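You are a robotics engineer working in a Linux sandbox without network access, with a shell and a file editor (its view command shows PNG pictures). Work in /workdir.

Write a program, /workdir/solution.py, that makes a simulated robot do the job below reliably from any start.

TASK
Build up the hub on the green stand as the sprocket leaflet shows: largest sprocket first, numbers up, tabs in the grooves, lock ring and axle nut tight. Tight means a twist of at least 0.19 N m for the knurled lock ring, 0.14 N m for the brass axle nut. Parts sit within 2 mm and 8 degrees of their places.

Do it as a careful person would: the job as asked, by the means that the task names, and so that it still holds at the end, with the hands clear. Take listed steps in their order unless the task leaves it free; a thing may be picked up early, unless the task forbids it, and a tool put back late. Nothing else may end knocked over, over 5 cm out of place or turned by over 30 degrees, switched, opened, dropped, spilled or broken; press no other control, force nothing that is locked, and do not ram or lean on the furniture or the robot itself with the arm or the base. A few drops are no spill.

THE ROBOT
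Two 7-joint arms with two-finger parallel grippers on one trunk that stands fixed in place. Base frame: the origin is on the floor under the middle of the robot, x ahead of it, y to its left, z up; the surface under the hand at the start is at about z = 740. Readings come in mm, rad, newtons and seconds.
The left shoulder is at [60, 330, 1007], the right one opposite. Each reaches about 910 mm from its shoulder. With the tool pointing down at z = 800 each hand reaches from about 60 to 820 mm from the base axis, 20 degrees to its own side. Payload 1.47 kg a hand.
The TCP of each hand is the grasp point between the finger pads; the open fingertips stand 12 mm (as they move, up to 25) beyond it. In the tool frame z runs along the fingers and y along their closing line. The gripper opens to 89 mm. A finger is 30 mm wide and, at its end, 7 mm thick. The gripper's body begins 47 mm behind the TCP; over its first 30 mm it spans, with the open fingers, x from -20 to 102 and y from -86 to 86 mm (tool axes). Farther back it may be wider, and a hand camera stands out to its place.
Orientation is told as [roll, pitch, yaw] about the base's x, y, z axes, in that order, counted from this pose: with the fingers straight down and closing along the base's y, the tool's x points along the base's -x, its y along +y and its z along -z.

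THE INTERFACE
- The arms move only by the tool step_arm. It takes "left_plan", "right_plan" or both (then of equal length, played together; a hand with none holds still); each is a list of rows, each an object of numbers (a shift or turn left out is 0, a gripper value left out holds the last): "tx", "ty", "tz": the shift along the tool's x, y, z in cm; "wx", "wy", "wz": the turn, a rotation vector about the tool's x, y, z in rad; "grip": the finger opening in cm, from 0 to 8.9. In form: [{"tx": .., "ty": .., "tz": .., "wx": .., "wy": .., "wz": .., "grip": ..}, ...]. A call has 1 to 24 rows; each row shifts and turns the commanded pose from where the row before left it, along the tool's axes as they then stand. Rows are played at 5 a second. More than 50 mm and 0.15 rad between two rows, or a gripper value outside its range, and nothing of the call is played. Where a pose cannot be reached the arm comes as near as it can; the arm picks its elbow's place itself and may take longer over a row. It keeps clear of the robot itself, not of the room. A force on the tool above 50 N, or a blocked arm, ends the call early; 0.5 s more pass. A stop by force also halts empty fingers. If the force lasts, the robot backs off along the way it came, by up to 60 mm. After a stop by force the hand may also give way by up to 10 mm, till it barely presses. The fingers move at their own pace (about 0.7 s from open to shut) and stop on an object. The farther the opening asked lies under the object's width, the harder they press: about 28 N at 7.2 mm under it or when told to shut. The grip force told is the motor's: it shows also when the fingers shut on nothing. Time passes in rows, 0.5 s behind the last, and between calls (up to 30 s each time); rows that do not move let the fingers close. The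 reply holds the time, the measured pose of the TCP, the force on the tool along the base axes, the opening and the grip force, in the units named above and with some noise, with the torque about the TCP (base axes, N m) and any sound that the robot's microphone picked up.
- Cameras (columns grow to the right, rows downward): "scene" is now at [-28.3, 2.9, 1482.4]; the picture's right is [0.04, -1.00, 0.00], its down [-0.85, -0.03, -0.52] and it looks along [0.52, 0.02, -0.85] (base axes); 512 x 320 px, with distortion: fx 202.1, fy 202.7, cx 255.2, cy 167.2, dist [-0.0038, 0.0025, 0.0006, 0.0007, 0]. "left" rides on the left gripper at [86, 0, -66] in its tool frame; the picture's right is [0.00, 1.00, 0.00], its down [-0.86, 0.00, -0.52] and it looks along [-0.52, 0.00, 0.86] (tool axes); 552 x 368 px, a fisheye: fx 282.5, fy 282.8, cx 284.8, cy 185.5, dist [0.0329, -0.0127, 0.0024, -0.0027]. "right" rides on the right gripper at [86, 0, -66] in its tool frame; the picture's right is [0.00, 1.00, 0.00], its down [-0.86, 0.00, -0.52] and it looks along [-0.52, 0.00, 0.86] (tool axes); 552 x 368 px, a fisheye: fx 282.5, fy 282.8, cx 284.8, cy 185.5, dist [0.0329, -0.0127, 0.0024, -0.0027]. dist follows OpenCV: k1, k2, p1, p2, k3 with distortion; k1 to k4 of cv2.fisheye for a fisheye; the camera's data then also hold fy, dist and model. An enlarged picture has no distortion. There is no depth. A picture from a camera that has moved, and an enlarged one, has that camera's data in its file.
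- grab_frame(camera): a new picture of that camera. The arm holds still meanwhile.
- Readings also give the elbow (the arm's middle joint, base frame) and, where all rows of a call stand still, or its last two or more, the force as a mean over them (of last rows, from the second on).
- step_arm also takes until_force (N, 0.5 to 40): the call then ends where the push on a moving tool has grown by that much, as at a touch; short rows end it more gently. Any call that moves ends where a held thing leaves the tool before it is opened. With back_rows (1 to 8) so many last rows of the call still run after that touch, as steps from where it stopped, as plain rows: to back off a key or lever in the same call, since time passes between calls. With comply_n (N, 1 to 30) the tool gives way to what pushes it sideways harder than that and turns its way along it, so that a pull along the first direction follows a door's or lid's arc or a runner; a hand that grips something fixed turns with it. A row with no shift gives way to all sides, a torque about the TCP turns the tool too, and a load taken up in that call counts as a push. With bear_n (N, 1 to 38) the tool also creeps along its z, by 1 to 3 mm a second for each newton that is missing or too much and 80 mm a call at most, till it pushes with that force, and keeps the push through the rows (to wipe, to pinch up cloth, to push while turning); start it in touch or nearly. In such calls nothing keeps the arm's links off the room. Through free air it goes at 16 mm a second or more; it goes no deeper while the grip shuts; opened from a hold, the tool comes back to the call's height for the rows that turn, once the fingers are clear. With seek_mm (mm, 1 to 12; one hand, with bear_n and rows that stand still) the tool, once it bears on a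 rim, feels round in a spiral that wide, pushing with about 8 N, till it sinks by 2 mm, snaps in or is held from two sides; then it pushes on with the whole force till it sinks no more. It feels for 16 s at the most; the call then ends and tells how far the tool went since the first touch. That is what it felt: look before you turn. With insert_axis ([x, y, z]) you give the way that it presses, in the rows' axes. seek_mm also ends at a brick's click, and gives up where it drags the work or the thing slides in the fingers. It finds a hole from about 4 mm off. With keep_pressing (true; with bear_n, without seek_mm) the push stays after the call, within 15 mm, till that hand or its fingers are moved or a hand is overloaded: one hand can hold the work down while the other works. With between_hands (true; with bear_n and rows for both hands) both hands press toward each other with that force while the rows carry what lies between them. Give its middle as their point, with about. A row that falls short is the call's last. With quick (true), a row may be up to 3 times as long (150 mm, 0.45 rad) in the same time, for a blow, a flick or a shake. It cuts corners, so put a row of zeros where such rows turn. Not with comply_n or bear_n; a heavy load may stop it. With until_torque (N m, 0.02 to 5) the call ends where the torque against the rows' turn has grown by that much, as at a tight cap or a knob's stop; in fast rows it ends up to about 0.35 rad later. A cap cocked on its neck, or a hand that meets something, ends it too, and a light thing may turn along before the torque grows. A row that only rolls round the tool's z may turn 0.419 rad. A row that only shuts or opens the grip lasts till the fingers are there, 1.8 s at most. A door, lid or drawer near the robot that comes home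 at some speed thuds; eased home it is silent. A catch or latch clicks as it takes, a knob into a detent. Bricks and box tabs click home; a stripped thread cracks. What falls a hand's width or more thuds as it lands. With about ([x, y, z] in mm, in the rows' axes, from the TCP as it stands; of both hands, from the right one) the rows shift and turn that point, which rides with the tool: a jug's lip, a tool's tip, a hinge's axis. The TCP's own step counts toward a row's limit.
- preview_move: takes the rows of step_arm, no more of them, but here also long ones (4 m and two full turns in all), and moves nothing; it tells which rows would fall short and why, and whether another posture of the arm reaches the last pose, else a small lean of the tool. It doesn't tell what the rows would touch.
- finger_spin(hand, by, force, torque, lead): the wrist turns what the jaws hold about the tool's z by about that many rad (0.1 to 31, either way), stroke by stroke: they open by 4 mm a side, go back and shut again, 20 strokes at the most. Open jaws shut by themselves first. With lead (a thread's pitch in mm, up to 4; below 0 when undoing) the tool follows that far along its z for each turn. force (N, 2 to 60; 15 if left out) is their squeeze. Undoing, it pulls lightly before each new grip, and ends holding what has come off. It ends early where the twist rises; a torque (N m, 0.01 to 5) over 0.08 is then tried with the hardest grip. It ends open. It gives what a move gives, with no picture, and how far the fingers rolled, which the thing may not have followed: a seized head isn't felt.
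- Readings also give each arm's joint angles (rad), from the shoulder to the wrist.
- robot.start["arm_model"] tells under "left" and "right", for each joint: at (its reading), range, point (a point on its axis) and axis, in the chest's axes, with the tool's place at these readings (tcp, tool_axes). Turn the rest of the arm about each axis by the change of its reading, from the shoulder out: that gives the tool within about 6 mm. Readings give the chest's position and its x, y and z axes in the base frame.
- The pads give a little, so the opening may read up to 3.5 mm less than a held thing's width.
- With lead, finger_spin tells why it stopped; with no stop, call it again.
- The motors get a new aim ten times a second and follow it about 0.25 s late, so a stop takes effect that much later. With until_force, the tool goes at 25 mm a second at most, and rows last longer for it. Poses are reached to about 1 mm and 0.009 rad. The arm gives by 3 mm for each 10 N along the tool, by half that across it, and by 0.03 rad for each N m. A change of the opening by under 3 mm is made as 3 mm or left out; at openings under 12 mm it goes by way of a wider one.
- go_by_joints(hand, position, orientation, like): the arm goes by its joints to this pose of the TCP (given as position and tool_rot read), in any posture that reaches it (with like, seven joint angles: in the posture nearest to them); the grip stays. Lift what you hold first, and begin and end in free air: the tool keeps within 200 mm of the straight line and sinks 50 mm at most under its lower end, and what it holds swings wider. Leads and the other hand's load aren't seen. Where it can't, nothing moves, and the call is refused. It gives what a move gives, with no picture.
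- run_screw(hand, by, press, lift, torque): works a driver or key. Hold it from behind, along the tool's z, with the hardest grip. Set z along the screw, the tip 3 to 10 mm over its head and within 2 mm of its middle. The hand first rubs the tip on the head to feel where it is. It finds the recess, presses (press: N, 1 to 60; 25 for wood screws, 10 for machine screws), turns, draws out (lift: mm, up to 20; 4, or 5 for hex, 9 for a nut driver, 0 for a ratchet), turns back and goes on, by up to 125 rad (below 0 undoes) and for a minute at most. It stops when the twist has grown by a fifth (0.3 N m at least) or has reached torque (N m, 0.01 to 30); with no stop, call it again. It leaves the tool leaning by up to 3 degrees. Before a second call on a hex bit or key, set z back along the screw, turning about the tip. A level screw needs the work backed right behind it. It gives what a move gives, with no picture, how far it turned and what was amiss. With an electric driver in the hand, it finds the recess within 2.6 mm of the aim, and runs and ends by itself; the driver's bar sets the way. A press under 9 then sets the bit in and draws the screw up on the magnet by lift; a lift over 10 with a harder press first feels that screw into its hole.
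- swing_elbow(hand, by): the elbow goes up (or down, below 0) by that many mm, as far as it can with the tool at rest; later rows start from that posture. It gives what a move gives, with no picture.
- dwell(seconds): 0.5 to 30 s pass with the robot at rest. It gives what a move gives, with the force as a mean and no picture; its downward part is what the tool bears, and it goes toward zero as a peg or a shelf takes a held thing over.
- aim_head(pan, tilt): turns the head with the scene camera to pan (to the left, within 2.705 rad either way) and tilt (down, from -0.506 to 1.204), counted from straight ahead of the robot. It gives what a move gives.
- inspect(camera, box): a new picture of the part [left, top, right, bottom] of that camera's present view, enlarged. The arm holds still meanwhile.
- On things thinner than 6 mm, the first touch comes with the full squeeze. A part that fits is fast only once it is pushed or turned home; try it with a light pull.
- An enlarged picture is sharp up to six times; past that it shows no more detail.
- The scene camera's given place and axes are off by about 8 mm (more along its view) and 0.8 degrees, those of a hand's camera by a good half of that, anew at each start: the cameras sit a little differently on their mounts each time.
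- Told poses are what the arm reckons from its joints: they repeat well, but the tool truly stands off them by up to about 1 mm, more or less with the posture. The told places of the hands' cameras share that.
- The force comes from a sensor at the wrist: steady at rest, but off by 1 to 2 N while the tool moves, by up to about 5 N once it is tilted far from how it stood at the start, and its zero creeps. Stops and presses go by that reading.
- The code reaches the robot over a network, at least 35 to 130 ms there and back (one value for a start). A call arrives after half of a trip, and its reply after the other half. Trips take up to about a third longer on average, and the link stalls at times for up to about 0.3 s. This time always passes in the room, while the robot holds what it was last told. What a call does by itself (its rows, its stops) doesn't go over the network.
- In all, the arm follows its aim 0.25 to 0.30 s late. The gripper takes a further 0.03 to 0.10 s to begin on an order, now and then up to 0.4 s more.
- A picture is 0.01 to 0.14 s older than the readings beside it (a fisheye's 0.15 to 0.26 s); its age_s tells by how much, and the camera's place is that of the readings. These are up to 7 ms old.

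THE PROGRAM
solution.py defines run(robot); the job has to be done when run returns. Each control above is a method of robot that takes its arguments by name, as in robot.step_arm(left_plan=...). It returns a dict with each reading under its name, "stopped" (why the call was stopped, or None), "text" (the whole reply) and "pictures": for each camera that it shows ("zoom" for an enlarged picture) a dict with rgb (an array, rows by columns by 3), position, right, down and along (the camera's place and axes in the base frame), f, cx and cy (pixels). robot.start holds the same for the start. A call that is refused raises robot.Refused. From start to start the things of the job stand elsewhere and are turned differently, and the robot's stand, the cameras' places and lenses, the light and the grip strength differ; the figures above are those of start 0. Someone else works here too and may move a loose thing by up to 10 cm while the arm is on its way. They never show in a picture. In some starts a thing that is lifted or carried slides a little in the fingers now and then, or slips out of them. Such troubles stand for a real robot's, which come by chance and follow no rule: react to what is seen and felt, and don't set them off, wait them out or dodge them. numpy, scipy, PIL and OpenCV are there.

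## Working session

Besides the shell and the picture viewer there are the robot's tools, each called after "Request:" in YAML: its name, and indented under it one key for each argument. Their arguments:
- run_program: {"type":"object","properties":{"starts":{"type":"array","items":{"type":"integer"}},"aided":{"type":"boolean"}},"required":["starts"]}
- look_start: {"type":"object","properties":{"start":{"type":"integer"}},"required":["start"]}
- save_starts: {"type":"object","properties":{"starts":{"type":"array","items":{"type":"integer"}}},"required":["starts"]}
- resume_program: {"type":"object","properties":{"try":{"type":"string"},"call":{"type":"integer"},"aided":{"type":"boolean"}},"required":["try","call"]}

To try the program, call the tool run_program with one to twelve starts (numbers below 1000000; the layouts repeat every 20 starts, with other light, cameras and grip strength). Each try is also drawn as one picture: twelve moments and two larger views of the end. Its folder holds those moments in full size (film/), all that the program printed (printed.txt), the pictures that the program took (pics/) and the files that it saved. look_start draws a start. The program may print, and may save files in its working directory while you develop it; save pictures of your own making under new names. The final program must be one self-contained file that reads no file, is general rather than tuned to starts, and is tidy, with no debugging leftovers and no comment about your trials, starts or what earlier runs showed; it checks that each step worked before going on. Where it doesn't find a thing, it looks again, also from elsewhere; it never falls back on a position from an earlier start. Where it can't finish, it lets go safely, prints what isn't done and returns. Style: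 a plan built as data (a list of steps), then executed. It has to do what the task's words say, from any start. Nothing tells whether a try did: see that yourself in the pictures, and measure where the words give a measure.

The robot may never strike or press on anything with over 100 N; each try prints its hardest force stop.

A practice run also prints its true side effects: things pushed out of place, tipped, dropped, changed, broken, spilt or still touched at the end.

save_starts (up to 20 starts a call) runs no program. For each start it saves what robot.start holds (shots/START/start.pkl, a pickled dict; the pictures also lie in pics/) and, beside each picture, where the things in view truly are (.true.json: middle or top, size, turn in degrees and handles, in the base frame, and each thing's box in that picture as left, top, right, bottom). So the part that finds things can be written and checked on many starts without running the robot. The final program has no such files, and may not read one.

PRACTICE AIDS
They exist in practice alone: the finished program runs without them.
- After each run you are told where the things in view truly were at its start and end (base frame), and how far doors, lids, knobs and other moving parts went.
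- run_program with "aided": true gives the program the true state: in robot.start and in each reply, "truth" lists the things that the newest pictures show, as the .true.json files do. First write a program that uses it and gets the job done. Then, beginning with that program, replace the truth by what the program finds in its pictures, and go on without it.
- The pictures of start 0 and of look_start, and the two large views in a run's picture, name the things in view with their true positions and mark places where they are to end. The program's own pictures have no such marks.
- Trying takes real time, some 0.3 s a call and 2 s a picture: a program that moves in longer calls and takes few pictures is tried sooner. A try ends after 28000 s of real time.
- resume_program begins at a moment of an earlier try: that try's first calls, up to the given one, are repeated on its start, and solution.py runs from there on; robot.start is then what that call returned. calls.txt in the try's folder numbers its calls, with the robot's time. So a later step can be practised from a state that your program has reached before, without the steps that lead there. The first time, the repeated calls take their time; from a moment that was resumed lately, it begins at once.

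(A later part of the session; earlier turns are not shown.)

Request:
run_program:
  starts: [614,705,706,707,708,709,710,711,712,713,714]

```text
start 614: the program ran to its end; ended at 1340 s after 602 calls; force stops 0; side effects: none; picture: runs/068_start614/film.png
truly, at the start (base frame, mm): spoke guard middle [468.0, 320.0, 762.0], turned -90.0 degrees; twenty-eight-tooth sprocket middle [472.0, 170.0, 762.0], turned -90.0 degrees; spacer ring middle [252.0, 231.0, 760.0], turned -90.0 degrees; twenty-four-tooth sprocket middle [475.0, -290.0, 762.0], turned -90.0 degrees; spacer ring middle [258.0, 161.0, 760.0], turned -90.0 degrees; twenty-one-tooth sprocket middle [310.0, 315.0, 762.0], turned -90.0 degrees; spacer ring middle [258.0, 91.0, 760.0], turned -90.0 degrees; nineteen-tooth sprocket middle [485.0, -160.0, 762.0], turned -90.0 degrees; spacer ring middle [258.0, -73.0, 760.0], turned -90.0 degrees; seventeen-tooth sprocket middle [345.0, 189.0, 762.0], turned -90.0 degrees; spacer ring middle [265.0, -141.0, 760.0], turned -90.0 degrees; fifteen-tooth sprocket middle [385.0, -141.0, 762.0], turned -90.0 degrees; spacer ring middle [268.0, -209.0, 760.0], turned -90.0 degrees; thirteen-tooth sprocket middle [262.0, 9.0, 762.0], turned -90.0 degrees; spacer ring middle [280.0, -277.0, 760.0], turned -90.0 degrees; twelve-tooth sprocket middle [368.0, -236.0, 762.0], turned -90.0 degrees
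truly, at the end (base frame, mm): spoke guard middle [385.0, 10.0, 838.0], turned -90.0 degrees; twenty-eight-tooth sprocket middle [385.0, 10.0, 840.0], turned -89.0 degrees; spacer ring middle [385.0, 10.0, 842.0], turned -90.0 degrees; twenty-four-tooth sprocket middle [385.0, 10.0, 845.0], turned -90.0 degrees; spacer ring middle [385.0, 10.0, 847.0], turned -90.0 degrees; twenty-one-tooth sprocket middle [385.0, 10.0, 850.0], turned -90.0 degrees; spacer ring middle [385.0, 10.0, 852.0], turned -90.0 degrees; nineteen-tooth sprocket middle [385.0, 10.0, 855.0], turned -89.0 degrees; spacer ring middle [385.0, 9.0, 857.0], turned -90.0 degrees; seventeen-tooth sprocket middle [385.0, 9.0, 859.0], turned -90.0 degrees; spacer ring middle [385.0, 10.0, 862.0], turned -90.0 degrees; fifteen-tooth sprocket middle [385.0, 9.0, 864.0], turned -90.0 degrees; spacer ring middle [385.0, 10.0, 867.0], turned -90.0 degrees; thirteen-tooth sprocket middle [385.0, 9.0, 869.0], turned -90.0 degrees; spacer ring middle [385.0, 9.0, 871.0], turned -90.0 degrees; twelve-tooth sprocket middle [385.0, 9.0, 874.0], turned -90.0 degrees
the hub is built up, with the lock ring and the axle nut tight

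start 705: the program ran to its end; ended at 1514 s after 747 calls; force stops 0; side effects: none; picture: runs/068_start705/film.png
truly, at the start (base frame, mm): spoke guard middle [518.0, 220.0, 762.0], turned -90.0 degrees; twenty-eight-tooth sprocket middle [522.0, 70.0, 762.0], turned -90.0 degrees; spacer ring middle [302.0, 131.0, 760.0], turned -90.0 degrees; twenty-four-tooth sprocket middle [525.0, -390.0, 762.0], turned -90.0 degrees; spacer ring middle [308.0, 61.0, 760.0], turned -90.0 degrees; twenty-one-tooth sprocket middle [360.0, 215.0, 762.0], turned -90.0 degrees; spacer ring middle [308.0, -9.0, 760.0], turned -90.0 degrees; nineteen-tooth sprocket middle [535.0, -260.0, 762.0], turned -90.0 degrees; spacer ring middle [308.0, -173.0, 760.0], turned -90.0 degrees; seventeen-tooth sprocket middle [395.0, 89.0, 762.0], turned -90.0 degrees; spacer ring middle [315.0, -241.0, 760.0], turned -90.0 degrees; fifteen-tooth sprocket middle [435.0, -241.0, 762.0], turned -90.0 degrees; spacer ring middle [318.0, -309.0, 760.0], turned -90.0 degrees; thirteen-tooth sprocket middle [312.0, -91.0, 762.0], turned -90.0 degrees; spacer ring middle [330.0, -377.0, 760.0], turned -90.0 degrees; twelve-tooth sprocket middle [418.0, -336.0, 762.0], turned -90.0 degrees
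truly, at the end (base frame, mm): spoke guard middle [435.0, -90.0, 838.0], turned -90.0 degrees; twenty-eight-tooth sprocket middle [435.0, -90.0, 840.0], turned -90.0 degrees; spacer ring middle [435.0, -91.0, 842.0], turned -90.0 degrees; twenty-four-tooth sprocket middle [435.0, -90.0, 845.0], turned -90.0 degrees; spacer ring middle [435.0, -91.0, 847.0], turned -90.0 degrees; twenty-one-tooth sprocket middle [435.0, -90.0, 850.0], turned -90.0 degrees; spacer ring middle [435.0, -91.0, 852.0], turned -92.0 degrees; nineteen-tooth sprocket middle [435.0, -90.0, 855.0], turned -90.0 degrees; spacer ring middle [435.0, -91.0, 857.0], turned -101.0 degrees; seventeen-tooth sprocket middle [435.0, -91.0, 859.0], turned -90.0 degrees; spacer ring middle [435.0, -91.0, 862.0], turned -90.0 degrees; fifteen-tooth sprocket middle [435.0, -91.0, 864.0], turned -90.0 degrees; spacer ring middle [435.0, -91.0, 867.0], turned -90.0 degrees; thirteen-tooth sprocket middle [435.0, -91.0, 869.0], turned -90.0 degrees; spacer ring middle [435.0, -91.0, 871.0], turned -89.0 degrees; twelve-tooth sprocket middle [435.0, -91.0, 874.0], turned -90.0 degrees
trying again: the part slipped out of the right hand
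trying again: the part slipped out of the right hand
trying again: the 12-tooth sprocket does not go onto the hub
trying again: the 12-tooth sprocket does not go onto the hub
the hub is built up, with the lock ring and the axle nut tight

start 706: the program ran to its end; ended at 1199 s after 543 calls; force stops 0; side effects: none; picture: runs/068_start706/film.png
truly, at the start (base frame, mm): spoke guard middle [568.0, 220.0, 762.0], turned -90.0 degrees; twenty-eight-tooth sprocket middle [572.0, 70.0, 762.0], turned -90.0 degrees; spacer ring middle [352.0, 131.0, 760.0], turned -90.0 degrees; twenty-four-tooth sprocket middle [575.0, -390.0, 762.0], turned -90.0 degrees; spacer ring middle [358.0, 61.0, 760.0], turned -90.0 degrees; twenty-one-tooth sprocket middle [410.0, 215.0, 762.0], turned -90.0 degrees; spacer ring middle [358.0, -9.0, 760.0], turned -90.0 degrees; nineteen-tooth sprocket middle [585.0, -260.0, 762.0], turned -90.0 degrees; spacer ring middle [358.0, -173.0, 760.0], turned -90.0 degrees; seventeen-tooth sprocket middle [445.0, 89.0, 762.0], turned -90.0 degrees; spacer ring middle [365.0, -240.0, 760.0], turned -90.0 degrees; fifteen-tooth sprocket middle [485.0, -241.0, 762.0], turned -90.0 degrees; spacer ring middle [368.0, -308.0, 760.0], turned -90.0 degrees; thirteen-tooth sprocket middle [362.0, -91.0, 762.0], turned -90.0 degrees; spacer ring middle [380.0, -376.0, 760.0], turned -90.0 degrees; twelve-tooth sprocket middle [468.0, -336.0, 762.0], turned -90.0 degrees
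truly, at the end (base frame, mm): spoke guard middle [485.0, -90.0, 838.0], turned -90.0 degrees; twenty-eight-tooth sprocket middle [485.0, -90.0, 840.0], turned -90.0 degrees; spacer ring middle [485.0, -90.0, 842.0], turned -90.0 degrees; twenty-four-tooth sprocket middle [485.0, -90.0, 845.0], turned -90.0 degrees; spacer ring middle [485.0, -90.0, 847.0], turned -90.0 degrees; twenty-one-tooth sprocket middle [485.0, -90.0, 850.0], turned -90.0 degrees; spacer ring middle [485.0, -90.0, 852.0], turned -90.0 degrees; nineteen-tooth sprocket middle [485.0, -90.0, 855.0], turned -90.0 degrees; spacer ring middle [485.0, -91.0, 857.0], turned -90.0 degrees; seventeen-tooth sprocket middle [485.0, -91.0, 859.0], turned -90.0 degrees; spacer ring middle [485.0, -91.0, 862.0], turned -91.0 degrees; fifteen-tooth sprocket middle [485.0, -91.0, 864.0], turned -90.0 degrees; spacer ring middle [485.0, -90.0, 867.0], turned -90.0 degrees; thirteen-tooth sprocket middle [485.0, -91.0, 869.0], turned -90.0 degrees; spacer ring middle [485.0, -91.0, 872.0], turned -90.0 degrees; twelve-tooth sprocket middle [485.0, -91.0, 874.0], turned -90.0 degrees
trying again: the sleeve is no longer where it was
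the hub is built up, with the lock ring and the axle nut tight

start 707: the program ran to its end; ended at 1247 s after 538 calls; force stops 0; side effects: none; picture: runs/068_start707/film.png
truly, at the start (base frame, mm): spoke guard middle [518.0, 320.0, 762.0], turned -90.0 degrees; twenty-eight-tooth sprocket middle [522.0, 170.0, 762.0], turned -90.0 degrees; spacer ring middle [302.0, 231.0, 760.0], turned -90.0 degrees; twenty-four-tooth sprocket middle [525.0, -290.0, 762.0], turned -90.0 degrees; spacer ring middle [308.0, 161.0, 760.0], turned -90.0 degrees; twenty-one-tooth sprocket middle [360.0, 315.0, 762.0], turned -90.0 degrees; spacer ring middle [308.0, 91.0, 760.0], turned -90.0 degrees; nineteen-tooth sprocket middle [535.0, -160.0, 762.0], turned -90.0 degrees; spacer ring middle [308.0, -73.0, 760.0], turned -90.0 degrees; seventeen-tooth sprocket middle [395.0, 189.0, 762.0], turned -90.0 degrees; spacer ring middle [315.0, -141.0, 760.0], turned -90.0 degrees; fifteen-tooth sprocket middle [435.0, -141.0, 762.0], turned -90.0 degrees; spacer ring middle [318.0, -209.0, 760.0], turned -90.0 degrees; thirteen-tooth sprocket middle [312.0, 9.0, 762.0], turned -90.0 degrees; spacer ring middle [330.0, -277.0, 760.0], turned -90.0 degrees; twelve-tooth sprocket middle [418.0, -236.0, 762.0], turned -90.0 degrees
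truly, at the end (base frame, mm): spoke guard middle [435.0, 10.0, 838.0], turned -89.0 degrees; twenty-eight-tooth sprocket middle [435.0, 10.0, 840.0], turned -88.0 degrees; spacer ring middle [435.0, 10.0, 842.0], turned -90.0 degrees; twenty-four-tooth sprocket middle [435.0, 10.0, 845.0], turned -90.0 degrees; spacer ring middle [435.0, 10.0, 847.0], turned -90.0 degrees; twenty-one-tooth sprocket middle [435.0, 10.0, 850.0], turned -90.0 degrees; spacer ring middle [435.0, 9.0, 852.0], turned -90.0 degrees; nineteen-tooth sprocket middle [435.0, 10.0, 855.0], turned -91.0 degrees; spacer ring middle [435.0, 9.0, 857.0], turned -90.0 degrees; seventeen-tooth sprocket middle [435.0, 9.0, 859.0], turned -90.0 degrees; spacer ring middle [435.0, 9.0, 862.0], turned -90.0 degrees; fifteen-tooth sprocket middle [435.0, 9.0, 864.0], turned -91.0 degrees; spacer ring middle [435.0, 9.0, 867.0], turned -91.0 degrees; thirteen-tooth sprocket middle [435.0, 9.0, 869.0], turned -91.0 degrees; spacer ring middle [435.0, 9.0, 872.0], turned -91.0 degrees; twelve-tooth sprocket middle [435.0, 9.0, 874.0], turned -90.0 degrees
the hub is built up, with the lock ring and the axle nut tight

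start 708: the program ran to its end; ended at 1167 s after 516 calls; force stops 0; side effects: none; picture: runs/068_start708/film.png
truly, at the start (base frame, mm): spoke guard middle [518.0, 370.0, 762.0], turned -90.0 degrees; twenty-eight-tooth sprocket middle [522.0, 220.0, 762.0], turned -90.0 degrees; spacer ring middle [302.0, 281.0, 760.0], turned -90.0 degrees; twenty-four-tooth sprocket middle [525.0, -240.0, 762.0], turned -90.0 degrees; spacer ring middle [308.0, 211.0, 760.0], turned -90.0 degrees; twenty-one-tooth sprocket middle [360.0, 365.0, 762.0], turned -90.0 degrees; spacer ring middle [308.0, 141.0, 760.0], turned -90.0 degrees; nineteen-tooth sprocket middle [535.0, -110.0, 762.0], turned -90.0 degrees; spacer ring middle [308.0, -23.0, 760.0], turned -90.0 degrees; seventeen-tooth sprocket middle [395.0, 239.0, 762.0], turned -90.0 degrees; spacer ring middle [315.0, -91.0, 760.0], turned -90.0 degrees; fifteen-tooth sprocket middle [435.0, -91.0, 762.0], turned -90.0 degrees; spacer ring middle [318.0, -159.0, 760.0], turned -90.0 degrees; thirteen-tooth sprocket middle [312.0, 59.0, 762.0], turned -90.0 degrees; spacer ring middle [330.0, -227.0, 760.0], turned -90.0 degrees; twelve-tooth sprocket middle [418.0, -186.0, 762.0], turned -90.0 degrees
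truly, at the end (base frame, mm): spoke guard middle [435.0, 61.0, 838.0], turned -90.0 degrees; twenty-eight-tooth sprocket middle [435.0, 60.0, 840.0], turned -90.0 degrees; spacer ring middle [435.0, 59.0, 842.0], turned -90.0 degrees; twenty-four-tooth sprocket middle [435.0, 60.0, 845.0], turned -90.0 degrees; spacer ring middle [435.0, 59.0, 847.0], turned -91.0 degrees; twenty-one-tooth sprocket middle [435.0, 60.0, 850.0], turned -89.0 degrees; spacer ring middle [435.0, 60.0, 852.0], turned -90.0 degrees; nineteen-tooth sprocket middle [435.0, 60.0, 855.0], turned -90.0 degrees; spacer ring middle [435.0, 60.0, 857.0], turned -90.0 degrees; seventeen-tooth sprocket middle [435.0, 59.0, 859.0], turned -90.0 degrees; spacer ring middle [435.0, 60.0, 862.0], turned -91.0 degrees; fifteen-tooth sprocket middle [435.0, 59.0, 864.0], turned -90.0 degrees; spacer ring middle [435.0, 60.0, 867.0], turned -90.0 degrees; thirteen-tooth sprocket middle [435.0, 60.0, 869.0], turned -90.0 degrees; spacer ring middle [435.0, 59.0, 872.0], turned -90.0 degrees; twelve-tooth sprocket middle [435.0, 59.0, 874.0], turned -90.0 degrees
the hub is built up, with the lock ring and the axle nut tight

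start 709: the program ran to its end; ended at 1954 s after 1103 calls; force stops 0; side effects: none; picture: runs/068_start709/film.png
truly, at the start (base frame, mm): spoke guard middle [468.0, 320.0, 762.0], turned -90.0 degrees; twenty-eight-tooth sprocket middle [472.0, 170.0, 762.0], turned -90.0 degrees; spacer ring middle [252.0, 231.0, 760.0], turned -90.0 degrees; twenty-four-tooth sprocket middle [475.0, -290.0, 762.0], turned -90.0 degrees; spacer ring middle [258.0, 161.0, 760.0], turned -90.0 degrees; twenty-one-tooth sprocket middle [310.0, 315.0, 762.0], turned -90.0 degrees; spacer ring middle [258.0, 91.0, 760.0], turned -90.0 degrees; nineteen-tooth sprocket middle [485.0, -160.0, 762.0], turned -90.0 degrees; spacer ring middle [258.0, -73.0, 760.0], turned -90.0 degrees; seventeen-tooth sprocket middle [345.0, 189.0, 762.0], turned -90.0 degrees; spacer ring middle [265.0, -141.0, 760.0], turned -90.0 degrees; fifteen-tooth sprocket middle [385.0, -141.0, 762.0], turned -90.0 degrees; spacer ring middle [268.0, -209.0, 760.0], turned -90.0 degrees; thirteen-tooth sprocket middle [262.0, 9.0, 762.0], turned -90.0 degrees; spacer ring middle [280.0, -277.0, 760.0], turned -90.0 degrees; twelve-tooth sprocket middle [368.0, -236.0, 762.0], turned -90.0 degrees
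truly, at the end (base frame, mm): spoke guard middle [385.0, 9.0, 838.0], turned -90.0 degrees; twenty-eight-tooth sprocket middle [385.0, 9.0, 840.0], turned -90.0 degrees; spacer ring middle [385.0, 9.0, 842.0], turned -90.0 degrees; twenty-four-tooth sprocket middle [385.0, 9.0, 845.0], turned -90.0 degrees; spacer ring middle [385.0, 9.0, 847.0], turned -90.0 degrees; twenty-one-tooth sprocket middle [385.0, 9.0, 850.0], turned -90.0 degrees; spacer ring middle [385.0, 9.0, 852.0], turned -91.0 degrees; nineteen-tooth sprocket middle [385.0, 9.0, 855.0], turned -90.0 degrees; spacer ring middle [385.0, 9.0, 857.0], turned -90.0 degrees; seventeen-tooth sprocket middle [385.0, 8.0, 859.0], turned -90.0 degrees; spacer ring middle [385.0, 9.0, 862.0], turned -90.0 degrees; fifteen-tooth sprocket middle [385.0, 8.0, 864.0], turned -90.0 degrees; spacer ring middle [385.0, 9.0, 867.0], turned -90.0 degrees; thirteen-tooth sprocket middle [385.0, 9.0, 869.0], turned -90.0 degrees; spacer ring middle [385.0, 9.0, 872.0], turned -89.0 degrees; twelve-tooth sprocket middle [385.0, 9.0, 874.0], turned -90.0 degrees
trying again: the spacer ring slipped out
trying again: the hub's rim is not felt where it should be
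trying again: the part slipped out of the left hand
trying again: the axle nut does not run home on its thread
trying again: the axle nut does not come free
trying again: the axle nut does not come free
trying again: the axle nut does not come free
trying again: the axle nut does not come free
trying again: the axle nut does not come free
trying again: the axle nut does not come free
trying again: the axle nut does not come free
trying again: the axle nut does not come free
trying again: the axle nut does not come free
trying again: the axle nut does not come free
trying again: the axle nut does not come free
trying again: the axle nut does not come free
trying again: the axle nut does not come free
trying again: the axle nut does not come free
trying again: the axle nut does not come free
trying again: the axle nut does not come free
trying again: the axle nut does not come free
trying again: the axle nut does not come free
trying again: the axle nut does not come free
trying again: the axle nut does not come free
trying again: the axle nut does not come free
trying again: the axle nut does not come free
trying again: the axle nut does not come free
trying again: the axle nut does not come free
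trying again: the axle nut does not come free
trying again: the axle nut does not come free
trying again: the axle nut does not come free
trying again: the axle nut does not come free
trying again: the axle nut does not come free
trying again: the axle nut does not come free
trying again: the axle nut does not come free
giving up: the axle nut did not get home
not fitted: axle nut

start 710: the program ran to its end; ended at 1187 s after 547 calls; force stops 0; side effects: none; picture: runs/068_start710/film.png
truly, at the start (base frame, mm): spoke guard middle [468.0, 270.0, 762.0], turned -90.0 degrees; twenty-eight-tooth sprocket middle [472.0, 120.0, 762.0], turned -90.0 degrees; spacer ring middle [252.0, 181.0, 760.0], turned -90.0 degrees; twenty-four-tooth sprocket middle [475.0, -340.0, 762.0], turned -90.0 degrees; spacer ring middle [258.0, 111.0, 760.0], turned -90.0 degrees; twenty-one-tooth sprocket middle [310.0, 265.0, 762.0], turned -90.0 degrees; spacer ring middle [258.0, 41.0, 760.0], turned -90.0 degrees; nineteen-tooth sprocket middle [485.0, -210.0, 762.0], turned -90.0 degrees; spacer ring middle [258.0, -123.0, 760.0], turned -90.0 degrees; seventeen-tooth sprocket middle [345.0, 139.0, 762.0], turned -90.0 degrees; spacer ring middle [265.0, -191.0, 760.0], turned -90.0 degrees; fifteen-tooth sprocket middle [385.0, -191.0, 762.0], turned -90.0 degrees; spacer ring middle [268.0, -259.0, 760.0], turned -90.0 degrees; thirteen-tooth sprocket middle [262.0, -41.0, 762.0], turned -90.0 degrees; spacer ring middle [280.0, -327.0, 760.0], turned -90.0 degrees; twelve-tooth sprocket middle [368.0, -286.0, 762.0], turned -90.0 degrees
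truly, at the end (base frame, mm): spoke guard middle [385.0, -40.0, 838.0], turned -90.0 degrees; twenty-eight-tooth sprocket middle [385.0, -40.0, 840.0], turned -91.0 degrees; spacer ring middle [385.0, -40.0, 842.0], turned -90.0 degrees; twenty-four-tooth sprocket middle [385.0, -40.0, 845.0], turned -90.0 degrees; spacer ring middle [385.0, -40.0, 847.0], turned -90.0 degrees; twenty-one-tooth sprocket middle [385.0, -40.0, 850.0], turned -90.0 degrees; spacer ring middle [385.0, -40.0, 852.0], turned -90.0 degrees; nineteen-tooth sprocket middle [385.0, -40.0, 855.0], turned -90.0 degrees; spacer ring middle [385.0, -41.0, 857.0], turned -90.0 degrees; seventeen-tooth sprocket middle [385.0, -41.0, 859.0], turned -90.0 degrees; spacer ring middle [385.0, -41.0, 862.0], turned -89.0 degrees; fifteen-tooth sprocket middle [385.0, -41.0, 864.0], turned -90.0 degrees; spacer ring middle [385.0, -41.0, 867.0], turned -90.0 degrees; thirteen-tooth sprocket middle [385.0, -41.0, 869.0], turned -90.0 degrees; spacer ring middle [385.0, -41.0, 872.0], turned -91.0 degrees; twelve-tooth sprocket middle [385.0, -41.0, 874.0], turned -90.0 degrees
the hub is built up, with the lock ring and the axle nut tight

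start 711: the program ran to its end; ended at 1149 s after 531 calls; force stops 0; side effects: none; picture: runs/068_start711/film.png
truly, at the start (base frame, mm): spoke guard middle [618.0, 320.0, 762.0], turned -90.0 degrees; twenty-eight-tooth sprocket middle [622.0, 170.0, 762.0], turned -90.0 degrees; spacer ring middle [402.0, 232.0, 760.0], turned -90.0 degrees; twenty-four-tooth sprocket middle [625.0, -290.0, 762.0], turned -90.0 degrees; spacer ring middle [408.0, 162.0, 760.0], turned -90.0 degrees; twenty-one-tooth sprocket middle [460.0, 315.0, 762.0], turned -90.0 degrees; spacer ring middle [408.0, 92.0, 760.0], turned -90.0 degrees; nineteen-tooth sprocket middle [635.0, -160.0, 762.0], turned -90.0 degrees; spacer ring middle [408.0, -72.0, 760.0], turned -90.0 degrees; seventeen-tooth sprocket middle [495.0, 189.0, 762.0], turned -90.0 degrees; spacer ring middle [415.0, -140.0, 760.0], turned -90.0 degrees; fifteen-tooth sprocket middle [535.0, -141.0, 762.0], turned -90.0 degrees; spacer ring middle [418.0, -208.0, 760.0], turned -90.0 degrees; thirteen-tooth sprocket middle [412.0, 9.0, 762.0], turned -90.0 degrees; spacer ring middle [430.0, -276.0, 760.0], turned -90.0 degrees; twelve-tooth sprocket middle [518.0, -236.0, 762.0], turned -90.0 degrees
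truly, at the end (base frame, mm): spoke guard middle [535.0, 11.0, 838.0], turned -90.0 degrees; twenty-eight-tooth sprocket middle [535.0, 10.0, 840.0], turned -90.0 degrees; spacer ring middle [535.0, 10.0, 842.0], turned -90.0 degrees; twenty-four-tooth sprocket middle [535.0, 10.0, 845.0], turned -90.0 degrees; spacer ring middle [535.0, 9.0, 847.0], turned -91.0 degrees; twenty-one-tooth sprocket middle [535.0, 10.0, 850.0], turned -90.0 degrees; spacer ring middle [535.0, 9.0, 852.0], turned -90.0 degrees; nineteen-tooth sprocket middle [535.0, 10.0, 855.0], turned -90.0 degrees; spacer ring middle [535.0, 10.0, 857.0], turned -90.0 degrees; seventeen-tooth sprocket middle [535.0, 9.0, 859.0], turned -90.0 degrees; spacer ring middle [535.0, 10.0, 862.0], turned -90.0 degrees; fifteen-tooth sprocket middle [535.0, 9.0, 864.0], turned -90.0 degrees; spacer ring middle [535.0, 10.0, 867.0], turned -90.0 degrees; thirteen-tooth sprocket middle [535.0, 9.0, 869.0], turned -90.0 degrees; spacer ring middle [535.0, 9.0, 872.0], turned -90.0 degrees; twelve-tooth sprocket middle [535.0, 9.0, 874.0], turned -90.0 degrees
trying again: the part slipped out of the right hand
the hub is built up, with the lock ring and the axle nut tight

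start 712: the program ran to its end; ended at 2148 s after 851 calls; force stops 0; side effects: none; picture: runs/068_start712/film.png
truly, at the start (base frame, mm): spoke guard middle [618.0, 220.0, 762.0], turned -90.0 degrees; twenty-eight-tooth sprocket middle [622.0, 70.0, 762.0], turned -90.0 degrees; spacer ring middle [402.0, 132.0, 760.0], turned -90.0 degrees; twenty-four-tooth sprocket middle [625.0, -390.0, 762.0], turned -90.0 degrees; spacer ring middle [408.0, 62.0, 760.0], turned -90.0 degrees; twenty-one-tooth sprocket middle [460.0, 215.0, 762.0], turned -90.0 degrees; spacer ring middle [408.0, -8.0, 760.0], turned -90.0 degrees; nineteen-tooth sprocket middle [635.0, -260.0, 762.0], turned -90.0 degrees; spacer ring middle [408.0, -172.0, 760.0], turned -90.0 degrees; seventeen-tooth sprocket middle [495.0, 89.0, 762.0], turned -90.0 degrees; spacer ring middle [415.0, -240.0, 760.0], turned -90.0 degrees; fifteen-tooth sprocket middle [535.0, -241.0, 762.0], turned -90.0 degrees; spacer ring middle [418.0, -308.0, 760.0], turned -90.0 degrees; thirteen-tooth sprocket middle [412.0, -91.0, 762.0], turned -90.0 degrees; spacer ring middle [430.0, -376.0, 760.0], turned -90.0 degrees; twelve-tooth sprocket middle [518.0, -336.0, 762.0], turned -90.0 degrees
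truly, at the end (base frame, mm): spoke guard middle [534.0, -90.0, 838.0], turned -90.0 degrees; twenty-eight-tooth sprocket middle [534.0, -90.0, 840.0], turned -90.0 degrees; spacer ring middle [534.0, -91.0, 842.0], turned -90.0 degrees; twenty-four-tooth sprocket middle [534.0, -90.0, 845.0], turned -90.0 degrees; spacer ring middle [534.0, -91.0, 847.0], turned -91.0 degrees; twenty-one-tooth sprocket middle [534.0, -90.0, 850.0], turned -90.0 degrees; spacer ring middle [534.0, -91.0, 852.0], turned -90.0 degrees; nineteen-tooth sprocket middle [534.0, -90.0, 855.0], turned -90.0 degrees; spacer ring middle [534.0, -91.0, 857.0], turned -90.0 degrees; seventeen-tooth sprocket middle [534.0, -91.0, 859.0], turned -90.0 degrees; spacer ring middle [534.0, -91.0, 862.0], turned -90.0 degrees; fifteen-tooth sprocket middle [534.0, -91.0, 864.0], turned -90.0 degrees; spacer ring middle [534.0, -90.0, 867.0], turned -92.0 degrees; thirteen-tooth sprocket middle [534.0, -91.0, 869.0], turned -90.0 degrees; spacer ring middle [534.0, -90.0, 872.0], turned -93.0 degrees; twelve-tooth sprocket middle [534.0, -91.0, 874.0], turned -90.0 degrees
trying again: the axle nut does not run home on its thread
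trying again: the axle nut does not come free
trying again: the right arm did not get there: it fell short
giving up: the axle nut is nowhere to be seen within reach
not fitted: axle nut

start 713: the program ran to its end; ended at 1206 s after 565 calls; force stops 0; side effects: none; picture: runs/068_start713/film.png
truly, at the start (base frame, mm): spoke guard middle [468.0, 320.0, 762.0], turned -90.0 degrees; twenty-eight-tooth sprocket middle [472.0, 170.0, 762.0], turned -90.0 degrees; spacer ring middle [252.0, 231.0, 760.0], turned -90.0 degrees; twenty-four-tooth sprocket middle [475.0, -290.0, 762.0], turned -90.0 degrees; spacer ring middle [258.0, 161.0, 760.0], turned -90.0 degrees; twenty-one-tooth sprocket middle [310.0, 315.0, 762.0], turned -90.0 degrees; spacer ring middle [258.0, 91.0, 760.0], turned -90.0 degrees; nineteen-tooth sprocket middle [485.0, -160.0, 762.0], turned -90.0 degrees; spacer ring middle [258.0, -73.0, 760.0], turned -90.0 degrees; seventeen-tooth sprocket middle [345.0, 189.0, 762.0], turned -90.0 degrees; spacer ring middle [265.0, -141.0, 760.0], turned -90.0 degrees; fifteen-tooth sprocket middle [385.0, -141.0, 762.0], turned -90.0 degrees; spacer ring middle [268.0, -209.0, 760.0], turned -90.0 degrees; thirteen-tooth sprocket middle [262.0, 9.0, 762.0], turned -90.0 degrees; spacer ring middle [280.0, -277.0, 760.0], turned -90.0 degrees; twelve-tooth sprocket middle [368.0, -236.0, 762.0], turned -90.0 degrees
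truly, at the end (base frame, mm): spoke guard middle [385.0, 10.0, 838.0], turned -90.0 degrees; twenty-eight-tooth sprocket middle [385.0, 10.0, 840.0], turned -90.0 degrees; spacer ring middle [385.0, 10.0, 842.0], turned -90.0 degrees; twenty-four-tooth sprocket middle [385.0, 10.0, 845.0], turned -90.0 degrees; spacer ring middle [385.0, 9.0, 847.0], turned -90.0 degrees; twenty-one-tooth sprocket middle [385.0, 10.0, 850.0], turned -90.0 degrees; spacer ring middle [385.0, 9.0, 852.0], turned -90.0 degrees; nineteen-tooth sprocket middle [385.0, 10.0, 855.0], turned -90.0 degrees; spacer ring middle [385.0, 10.0, 857.0], turned -90.0 degrees; seventeen-tooth sprocket middle [385.0, 9.0, 859.0], turned -90.0 degrees; spacer ring middle [385.0, 10.0, 862.0], turned -90.0 degrees; fifteen-tooth sprocket middle [385.0, 9.0, 864.0], turned -90.0 degrees; spacer ring middle [385.0, 10.0, 867.0], turned -90.0 degrees; thirteen-tooth sprocket middle [385.0, 9.0, 869.0], turned -90.0 degrees; spacer ring middle [385.0, 9.0, 872.0], turned -90.0 degrees; twelve-tooth sprocket middle [385.0, 9.0, 874.0], turned -90.0 degrees
trying again: the fingers did not close on the 21-tooth sprocket as they should
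the hub is built up, with the lock ring and the axle nut tight

start 714: the program ran to its end; ended at 1296 s after 595 calls; force stops 0; side effects: none; picture: runs/068_start714/film.png
truly, at the start (base frame, mm): spoke guard middle [468.0, 320.0, 762.0], turned -90.0 degrees; twenty-eight-tooth sprocket middle [472.0, 170.0, 762.0], turned -90.0 degrees; spacer ring middle [252.0, 231.0, 760.0], turned -90.0 degrees; twenty-four-tooth sprocket middle [475.0, -290.0, 762.0], turned -90.0 degrees; spacer ring middle [258.0, 161.0, 760.0], turned -90.0 degrees; twenty-one-tooth sprocket middle [310.0, 315.0, 762.0], turned -90.0 degrees; spacer ring middle [258.0, 91.0, 760.0], turned -90.0 degrees; nineteen-tooth sprocket middle [485.0, -160.0, 762.0], turned -90.0 degrees; spacer ring middle [258.0, -73.0, 760.0], turned -90.0 degrees; seventeen-tooth sprocket middle [345.0, 189.0, 762.0], turned -90.0 degrees; spacer ring middle [265.0, -141.0, 760.0], turned -90.0 degrees; fifteen-tooth sprocket middle [385.0, -141.0, 762.0], turned -90.0 degrees; spacer ring middle [268.0, -209.0, 760.0], turned -90.0 degrees; thirteen-tooth sprocket middle [262.0, 9.0, 762.0], turned -90.0 degrees; spacer ring middle [280.0, -277.0, 760.0], turned -90.0 degrees; twelve-tooth sprocket middle [368.0, -236.0, 762.0], turned -90.0 degrees
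truly, at the end (base frame, mm): spoke guard middle [385.0, 10.0, 838.0], turned -90.0 degrees; twenty-eight-tooth sprocket middle [385.0, 10.0, 840.0], turned -90.0 degrees; spacer ring middle [386.0, 9.0, 842.0], turned -90.0 degrees; twenty-four-tooth sprocket middle [385.0, 10.0, 845.0], turned -90.0 degrees; spacer ring middle [385.0, 10.0, 847.0], turned -92.0 degrees; twenty-one-tooth sprocket middle [385.0, 10.0, 850.0], turned -90.0 degrees; spacer ring middle [385.0, 9.0, 852.0], turned -90.0 degrees; nineteen-tooth sprocket middle [385.0, 10.0, 855.0], turned -90.0 degrees; spacer ring middle [385.0, 10.0, 857.0], turned -92.0 degrees; seventeen-tooth sprocket middle [385.0, 9.0, 859.0], turned -90.0 degrees; spacer ring middle [385.0, 9.0, 862.0], turned -90.0 degrees; fifteen-tooth sprocket middle [385.0, 9.0, 864.0], turned -90.0 degrees; spacer ring middle [385.0, 9.0, 867.0], turned -91.0 degrees; thirteen-tooth sprocket middle [385.0, 9.0, 869.0], turned -91.0 degrees; spacer ring middle [386.0, 10.0, 872.0], turned 28.0 degrees; twelve-tooth sprocket middle [385.0, 9.0, 874.0], turned -90.0 degrees
trying again: the part slipped out of the right hand
the hub is built up, with the lock ring and the axle nut tight
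```

```bash
cd /workdir; for d in runs/068_start* runs/064_start* runs/062_start* runs/061_start*; do echo -n "${d#runs/}: "; awk '{if($4=="finger_spin") printf "%s:%.1f ", $1, $2-t; t=$2} END{print ""}' $d/calls.txt; done; grep -h -B1 -A1 "fingers rolled" runs/067_start{11,3}/log.txt | cut -c1-330; ls -l --time-style=full-iso runs/068_start*/film.png | awk '{print $7,$9}'; for s in 709 712; do ls runs/068_start$s/pics | grep png | awk -F_ '$1>560{printf "%s ",$1}' | cut -c1-260; echo; done
```

```text
068_start614: 529:76.2 590:59.4 593:60.1 596:12.2 
068_start705: 683:72.8 735:59.6 738:59.9 741:11.4 
068_start706: 460:72.5 531:59.9 534:60.1 537:11.3 
068_start707: 472:72.6 526:60.9 529:59.7 532:11.3 
068_start708: 454:71.8 507:60.0 510:67.1 
068_start709: 537:72.6 615:60.6 618:16.7 620:2.1 
068_start710: 479:73.1 535:59.8 538:60.1 541:11.6 
068_start711: 470:73.6 522:61.2 525:68.5 
068_start712: 469:72.9 523:70.6 525:2.2 
068_start713: 495:72.3 553:60.5 556:60.3 559:12.1 
068_start714: 521:72.1 583:60.2 586:61.3 589:12.1 
064_start515: 470:71.4 522:60.5 525:66.3 
064_start610: 466:71.9 528:60.2 531:60.6 534:11.6 
064_start611: 
064_start612: 475:72.7 529:60.0 532:74.6 
064_start613: 480:72.0 539:60.5 542:67.4 
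064_start614: 534:73.3 
064_start615: 470:71.2 602:60.3 605:66.1 
064_start616: 475:72.1 530:61.3 533:66.3 
064_start617: 474:72.0 537:59.7 540:59.6 543:11.4 
064_start618: 476:72.4 528:60.2 531:59.6 534:11.1 
064_start619: 478:71.7 532:60.1 535:67.0 
062_start510: 488:72.8 543:60.5 546:59.9 549:11.6 
062_start511: 493:72.8 545:60.3 548:61.0 551:11.2 
062_start512: 482:73.6 536:60.7 539:67.8 
062_start513: 489:71.8 551:60.2 554:74.9 
062_start514: 541:71.3 603:60.2 606:59.8 609:14.0 
062_start515: 479:71.4 
062_start516: 481:72.9 545:61.1 548:67.1 
062_start517: 531:72.9 592:62.5 595:68.4 
062_start518: 551:72.6 603:60.1 606:59.8 609:11.0 
062_start519: 493:71.8 549:61.7 552:66.3 
061_start500: 462:72.5 539:60.4 542:59.3 545:11.5 
061_start501: 509:71.1 574:59.4 577:59.8 580:11.6 
061_start502: 502:73.4 558:61.1 561:59.9 564:11.6 
061_start503: 475:73.4 527:62.2 530:60.1 533:11.1 
061_start504: 467:71.4 525:60.0 528:66.5 
061_start505: 467:72.5 519:60.2 522:60.2 525:11.1 
061_start506: 540:72.5 612:59.7 615:60.1 618:11.3 
061_start507: 480:72.9 536:60.0 539:60.3 542:11.5 
061_start508: 467:73.4 519:61.0 522:68.1 
061_start509: 508:71.5 585:59.9 588:59.9 591:11.6 
#174 t=386.5 fing r n=0 {'by': 31.0, 'lead': 1.0, 'torque': 0.2} p[534.3, 9.8, 928.5] r[-0.004, -0.01, 0.614] F[0.5, -0.1, 0.0] T[0.02, 0.06, 0.01] w=27.2 gf=0.0 q7=3.054  
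    {'stopped': None, 'time': 386.5, 'fingers rolled': 19.897, 'strokes': 7}
   * spun 3.17 -3.3 27.2 None
--
#177 t=457.1 fing r n=0 {'by': 31.0, 'lead': 1.0, 'torque': 0.2} p[534.2, 10.6, 926.9] r[-0.012, 0.005, 2.466] F[0.5, 0.3, 0.3] T[-0.05, 0.06, 0.01] w=26.4 gf=0.0 q7=1.312 the twist at the wrist rose to the torque asked for 
    {'stopped': 'the twist at the wrist rose to the torque asked for', 'time': 457.1, 'fingers rolled': 17.61, 'strokes': 8}
   * spun 5.97 -4.9 26.4 the twist at the wrist rose to the torque asked for
--
#137 t=304.6 fing r n=0 {'by': 31.0, 'lead': 1.0, 'torque': 0.2} p[484.9, -39.7, 928.6] r[0.003, -0.003, 1.038] F[-0.2, -0.3, -0.2] T[0.06, -0.04, 0.0] w=27.1 gf=0.1 q7=2.7  
    {'stopped': None, 'time': 304.6, 'fingers rolled': 19.373, 'strokes': 7}
   * spun 3.08 -3.4 27.1 None
--
#140 t=368.7 fing r n=0 {'by': 31.0, 'lead': 1.0, 'torque': 0.2} p[485.0, -39.4, 927.7] r[-0.003, 0.002, 1.119] F[-0.1, -0.5, -0.3] T[0.08, -0.02, 0.0] w=29.0 gf=0.1 q7=2.639  
    {'stopped': None, 'time': 368.7, 'fingers rolled': 18.326, 'strokes': 7}
   * spun 6.0 -4.3 29.0 None
--
#143 t=384.1 fing r n=0 {'by': 24.704053774503436, 'lead': 1.0, 'torque': 0.2} p[485.0, -39.3, 926.5] r[0.0, 0.003, -2.693] F[0.0, -0.3, -0.3] T[0.05, 0.0, 0.02] w=27.1 gf=0.1 q7=0.194 the twist at the wrist rose to the torque asked for 
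    {'stopped': 'the twist at the wrist rose to the torque asked for', 'time': 384.1, 'fingers rolled': 0.017, 'strokes': 2}
   * spun 6.0 -5.5 27.1 the twist at the wrist rose to the torque asked for
00:00:00.000000000 runs/068_start614/film.png
00:00:00.000000000 runs/068_start705/film.png
00:00:00.000000000 runs/068_start706/film.png
00:00:00.000000000 runs/068_start707/film.png
00:00:00.000000000 runs/068_start708/film.png
00:00:00.000000000 runs/068_start709/film.png
00:00:00.000000000 runs/068_start710/film.png
00:00:00.000000000 runs/068_start711/film.png
00:00:00.000000000 runs/068_start712/film.png
00:00:00.000000000 runs/068_start713/film.png
00:00:00.000000000 runs/068_start714/film.png
1006 1009 1014 1022 1026 1030 1039 1042 1046 1054 1057 1061 1069 1072 1076 1084 1087 1091 1100 1103 1108 1116 1120 1124 1132 1135 1139 1147 1150 1154 1162 1166 569 572 576 584 585 594 599 603 615 619 623 631 632 642 648 654 662 663 681 684 688 696 699 703 712 

567 568 585 588 592 600 607 612 618 623 627 630 633 634 635 636 637 638 643 646 652 655 658 661 666 670 673 676 679 682 688 693 696 699 702 706 710 713 717 723 728 732 735 739 768 771 776 781 784 788 791 794 797 800 803 806 811 814 815 816 817 818 819 824 827 
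```

```bash
cd /workdir && sed -n '604,632p' runs/068_start709/calls.txt | tr '\n' ';'; echo; sed -n '512,545p' runs/068_start712/calls.txt | tr '\n' ';'; echo; grep -h "'stopped'" runs/*/log.txt | sed -E "s/'time.*//" | sort | uniq -c; python3 - <<'E'
import cv2,numpy as np
rows=[]
for s,ps in ((709,(662,663,681,684,688)),(712,(567,568,585,588,592))):
    rows.append(np.hstack([cv2.resize(cv2.imread(f'/workdir/runs/068_start{s}/pics/{p}_zoom.png'),(320,320),interpolation=cv2.INTER_AREA) for p in ps]))
rows.append(np.hstack([cv2.resize(cv2.imread(f'/workdir/runs/068_start{s}/pics/{p}_zoom.png'),(320,320),interpolation=cv2.INTER_AREA) for s,p in ((709,1162),(709,1166),(712,600),(712,607),(712,612))]))
cv2.imwrite('/tmp/a.png',np.vstack(rows))
E
```

```text
604 1141.6 s step_arm;605 1141.8 s preview_move;606 1146.2 s step_arm;607 1146.2 s inspect;608 1146.5 s inspect;609 1148.4 s step_arm;610 1149.6 s step_arm;611 1153.8 s step_arm;612 1155.2 s step_arm;613 1159.3 s step_arm;614 1160.9 s step_arm;615 1221.5 s finger_spin;616 1223.9 s step_arm;617 1225.1 s step_arm;618 1241.8 s finger_spin;619 1243.0 s step_arm;620 1245.1 s finger_spin;621 1246.2 s step_arm;622 1247.7 s step_arm;623 1249.0 s step_arm;624 1250.6 s step_arm;625 1250.7 s inspect;626 1250.8 s preview_move;627 1254.0 s step_arm;628 1254.1 s inspect;629 1254.9 s preview_move;630 1256.5 s step_arm;631 1259.1 s step_arm;632 1259.1 s inspect;
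512 1033.3 s step_arm;513 1033.4 s inspect;514 1033.5 s inspect;515 1035.5 s step_arm;516 1036.7 s step_arm;517 1041.2 s step_arm;518 1042.6 s step_arm;519 1045.7 s step_arm;520 1047.1 s step_arm;521 1051.0 s step_arm;522 1052.4 s step_arm;523 1123.0 s finger_spin;524 1125.0 s step_arm;525 1127.2 s finger_spin;526 1128.5 s step_arm;527 1130.0 s step_arm;528 1131.5 s step_arm;529 1133.2 s step_arm;530 1133.2 s inspect;531 1133.4 s preview_move;532 1137.1 s step_arm;533 1137.2 s inspect;534 1138.0 s preview_move;535 1140.0 s step_arm;536 1142.7 s step_arm;537 1142.8 s inspect;538 1144.4 s step_arm;539 1146.5 s step_arm;540 1147.9 s step_arm;541 1149.6 s step_arm;542 1150.9 s step_arm;543 1153.3 s step_arm;544 1154.9 s step_arm;545 1155.0 s inspect;
     36     {'stopped': 'the twist at the wrist rose to the torque asked for', 
     39     {'stopped': None, 
      1 {'stopped': None, 
      1 {'stopped': None, 'text': "time: 840.4\nleft_position: [280.9, 480.5, 1019.6]\nleft_tool_rot: [-0.001, -0.002, 1.565]\nleft_wrist_force: [-0.1, -0.4, 0.2]\nleft_torque: [0.07, -0.03, 0.02]\nleft_grip_width: 78.8\nleft_finger_force: 0.1\nleft_joint angles: [-0.087, -0.812, -0.367, 2.506, -0.267, 1.417, -1.88]\nleft_elbow: [-119.9, 333.0, 1244.1]\nright_position: [518.5, -234.2, 782.9]\nright_tool_rot: [0.0, 0.003, -1.403]\nright_wrist_force: [0.3, 0.2, 0.7]\nright_torque: [-0.02, 0.05, 0.01]\nright_grip_width: 59.3\nright_finger_force: 0.1\nright_joint angles: [0.103, 0.304, 0.099, 2.248, -0.049, 0.592, -1.497]\nright_elbow: [196.0, -311.1, 1271.0]\nright joints allow a turn about the tool's z of: [5.236, -2.269]\nchest position: [-0.0, -0.1, 1007.0]\nchest axes: [[1.0, 0.0, 0.0], [0.0, 1.0, 0.0], [0.0, 0.0, 1.0]]\nhead pan, tilt: [-0.072, 0.934]", 'right_position': [518.5, -234.2, 782.9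], 'right_tool_rot': [0.0, 0.003, -1.403], 'right_wrist_force': [0.3, 0.2, 0.7], 'right_torque': [-0.02, 0.05, 0.01], 'right_grip_width': 59.3, 'right_finger_force': 0.1, 'right_joint angles': [0.103, 0.304, 0.099, 2.248, -0.049, 0.592, -1.497], 'right_elbow': [196.0, -311.1, 1271.0], "right joints allow a turn about the tool's z of": [5.236, -2.269]}
      1 {'stopped': None, 'text': 'every row is in reach', 'every row is in reach': '', 'truth': [{'name': 'spoke guard', 'centre': [518.0, 270.0, 762.0], 'size': [124.0, 124.0, 2.0], 'yaw': -90.0, 'tilt': 0, 'foot_top_z': [761.0, 763.0]}, {'name': 'twenty-eight-tooth sprocket', 'centre': [522.0, 120.0, 762.0], 'size': [118.0, 118.0, 2.0], 'yaw': -90.0, 'tilt': 0, 'foot_top_z': [761.0, 763.0]}, {'name': 'spacer ring', 'centre': [302.0, 181.0, 760.0], 'size': [41.0, 42.0, 3.0], 'yaw': -90.0, 'tilt': 0, 'foot_top_z': [759.0, 762.0]}, {'name': 'twenty-four-tooth sprocket', 'centre': [525.0, -340.0, 762.0], 'size': [102.0, 102.0, 2.0], 'yaw': -90.0, 'tilt': 0, 'foot_top_z': [761.0, 763.0]}, {'name': 'spacer ring', 'centre': [308.0, 111.0, 760.0], 'size': [41.0, 42.0, 3.0], 'yaw': -90.0, 'tilt': 0, 'foot_top_z': [759.0, 762.0]}, {'name': 'twenty-one-tooth sprocket', 'centre': [360.0, 265.0, 762.0], 'size': [90.0, 90.0, 2.0], 'yaw': -90.0, 'tilt': 0, 'foot_top_z': [761.0, 763.0]}, {'name': 'spacer ring', 'centre': [308.0, 41.0, 760.0], 'size': [41.0, 42.0, 3.0], 'yaw': -90.0, 'tilt': 0, 'foot_top_z': [759.0, 762.0]}, {'name': 'nineteen-tooth sprocket', 'centre': [535.0, -210.0, 762.0], 'size': [82.0, 82.0, 2.0], 'yaw': -90.0, 'tilt': 0, 'foot_top_z': [761.0, 763.0]}, {'name': 'spacer ring', 'centre': [308.0, -123.0, 760.0], 'size': [41.0, 42.0, 3.0], 'yaw': -90.0, 'tilt': 0, 'foot_top_z': [759.0, 762.0]}, {'name': 'seventeen-tooth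 sprocket', 'centre': [395.0, 139.0, 762.0], 'size': [73.0, 74.0, 2.0], 'yaw': -90.0, 'tilt': 0, 'foot_top_z': [761.0, 763.0]}, {'name': 'spacer ring', 'centre': [315.0, -191.0, 760.0], 'size': [41.0, 42.0, 3.0], 'yaw': -90.0, 'tilt': 0, 'foot_top_z': [759.0, 762.0]}, {'name': 'fifteen-tooth sprocket', 'centre': [435.0, -191.0, 762.0], 'size': [65.0, 66.0, 2.0], 'yaw': -90.0, 'tilt': 0, 'foot_top_z': [761.0, 763.0]}, {'name': 'spacer ring', 'centre': [318.0, -259.0, 760.0], 'size': [41.0, 42.0, 3.0], 'yaw': -90.0, 'tilt': 0, 'foot_top_z': [759.0, 762.0]}, {'name': 'thirteen-tooth sprocket', 'centre': [312.0, -41.0, 762.0], 'size': [57.0, 58.0, 2.0], 'yaw': -90.0, 'tilt': 0, 'foot_top_z': [761.0, 763.0]}, {'name': 'spacer ring', 'centre': [330.0, -327.0, 760.0], 'size': [41.0, 42.0, 3.0], 'yaw': -90.0, 'tilt': 0, 'foot_top_z': [759.0, 762.0]}, {'name': 'twelve-tooth sprocket', 'centre': [418.0, -286.0, 762.0], 'size': [53.0, 54.0, 2.0], 'yaw': -90.0, 'tilt': 0, 'foot_top_z': [761.0, 763.0]}], 'pictures': {}}
      1 {'stopped': None, 'text': 'left hand would fall short: row 1 (row 1: the arm is stretched; short by 230.0 mm and 0.0 rad; no clear posture reaches the last pose from here)', 'left hand would fall short': 'row 1 (row 1: the arm is stretched; short by 230.0 mm and 0.0 rad; no clear posture reaches the last pose from here)', 'truth': [{'name': 'spoke guard', 'centre': [518.0, 270.0, 762.0], 'size': [124.0, 124.0, 2.0], 'yaw': -90.0, 'tilt': 0, 'foot_top_z': [761.0, 763.0]}, {'name': 'twenty-eight-tooth sprocket', 'centre': [522.0, 120.0, 762.0], 'size': [118.0, 118.0, 2.0], 'yaw': -90.0, 'tilt': 0, 'foot_top_z': [761.0, 763.0]}, {'name': 'spacer ring', 'centre': [302.0, 181.0, 760.0], 'size': [41.0, 42.0, 3.0], 'yaw': -90.0, 'tilt': 0, 'foot_top_z': [759.0, 762.0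]}, {'name': 'twenty-four-tooth sprocket', 'centre': [525.0, -340.0, 762.0], 'size': [102.0, 102.0, 2.0], 'yaw': -90.0, 'tilt': 0, 'foot_top_z': [761.0, 763.0]}, {'name': 'spacer ring', 'centre': [308.0, 111.0, 760.0], 'size': [41.0, 42.0, 3.0], 'yaw': -90.0, 'tilt': 0, 'foot_top_z': [759.0, 762.0]}, {'name': 'twenty-one-tooth sprocket', 'centre': [360.0, 265.0, 762.0], 'size': [90.0, 90.0, 2.0], 'yaw': -90.0, 'tilt': 0, 'foot_top_z': [761.0, 763.0]}, {'name': 'spacer ring', 'centre': [308.0, 41.0, 760.0], 'size': [41.0, 42.0, 3.0], 'yaw': -90.0, 'tilt': 0, 'foot_top_z': [759.0, 762.0]}, {'name': 'nineteen-tooth sprocket', 'centre': [535.0, -210.0, 762.0], 'size': [82.0, 82.0, 2.0], 'yaw': -90.0, 'tilt': 0, 'foot_top_z': [761.0, 763.0]}, {'name': 'spacer ring', 'centre': [308.0, -123.0, 760.0], 'size': [41.0, 42.0, 3.0], 'yaw': -90.0, 'tilt': 0, 'foot_top_z': [759.0, 762.0]}, {'name': 'seventeen-tooth sprocket', 'centre': [395.0, 139.0, 762.0], 'size': [73.0, 74.0, 2.0], 'yaw': -90.0, 'tilt': 0, 'foot_top_z': [761.0, 763.0]}, {'name': 'spacer ring', 'centre': [315.0, -191.0, 760.0], 'size': [41.0, 42.0, 3.0], 'yaw': -90.0, 'tilt': 0, 'foot_top_z': [759.0, 762.0]}, {'name': 'fifteen-tooth sprocket', 'centre': [435.0, -191.0, 762.0], 'size': [65.0, 66.0, 2.0], 'yaw': -90.0, 'tilt': 0, 'foot_top_z': [761.0, 763.0]}, {'name': 'spacer ring', 'centre': [318.0, -259.0, 760.0], 'size': [41.0, 42.0, 3.0], 'yaw': -90.0, 'tilt': 0, 'foot_top_z': [759.0, 762.0]}, {'name': 'thirteen-tooth sprocket', 'centre': [312.0, -41.0, 762.0], 'size': [57.0, 58.0, 2.0], 'yaw': -90.0, 'tilt': 0, 'foot_top_z': [761.0, 763.0]}, {'name': 'spacer ring', 'centre': [330.0, -327.0, 760.0], 'size': [41.0, 42.0, 3.0], 'yaw': -90.0, 'tilt': 0, 'foot_top_z': [759.0, 762.0]}, {'name': 'twelve-tooth sprocket',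 'centre': [418.0, -286.0, 762.0], 'size': [53.0, 54.0, 2.0], 'yaw': -90.0, 'tilt': 0, 'foot_top_z': [761.0, 763.0]}], 'pictures': {}}
```

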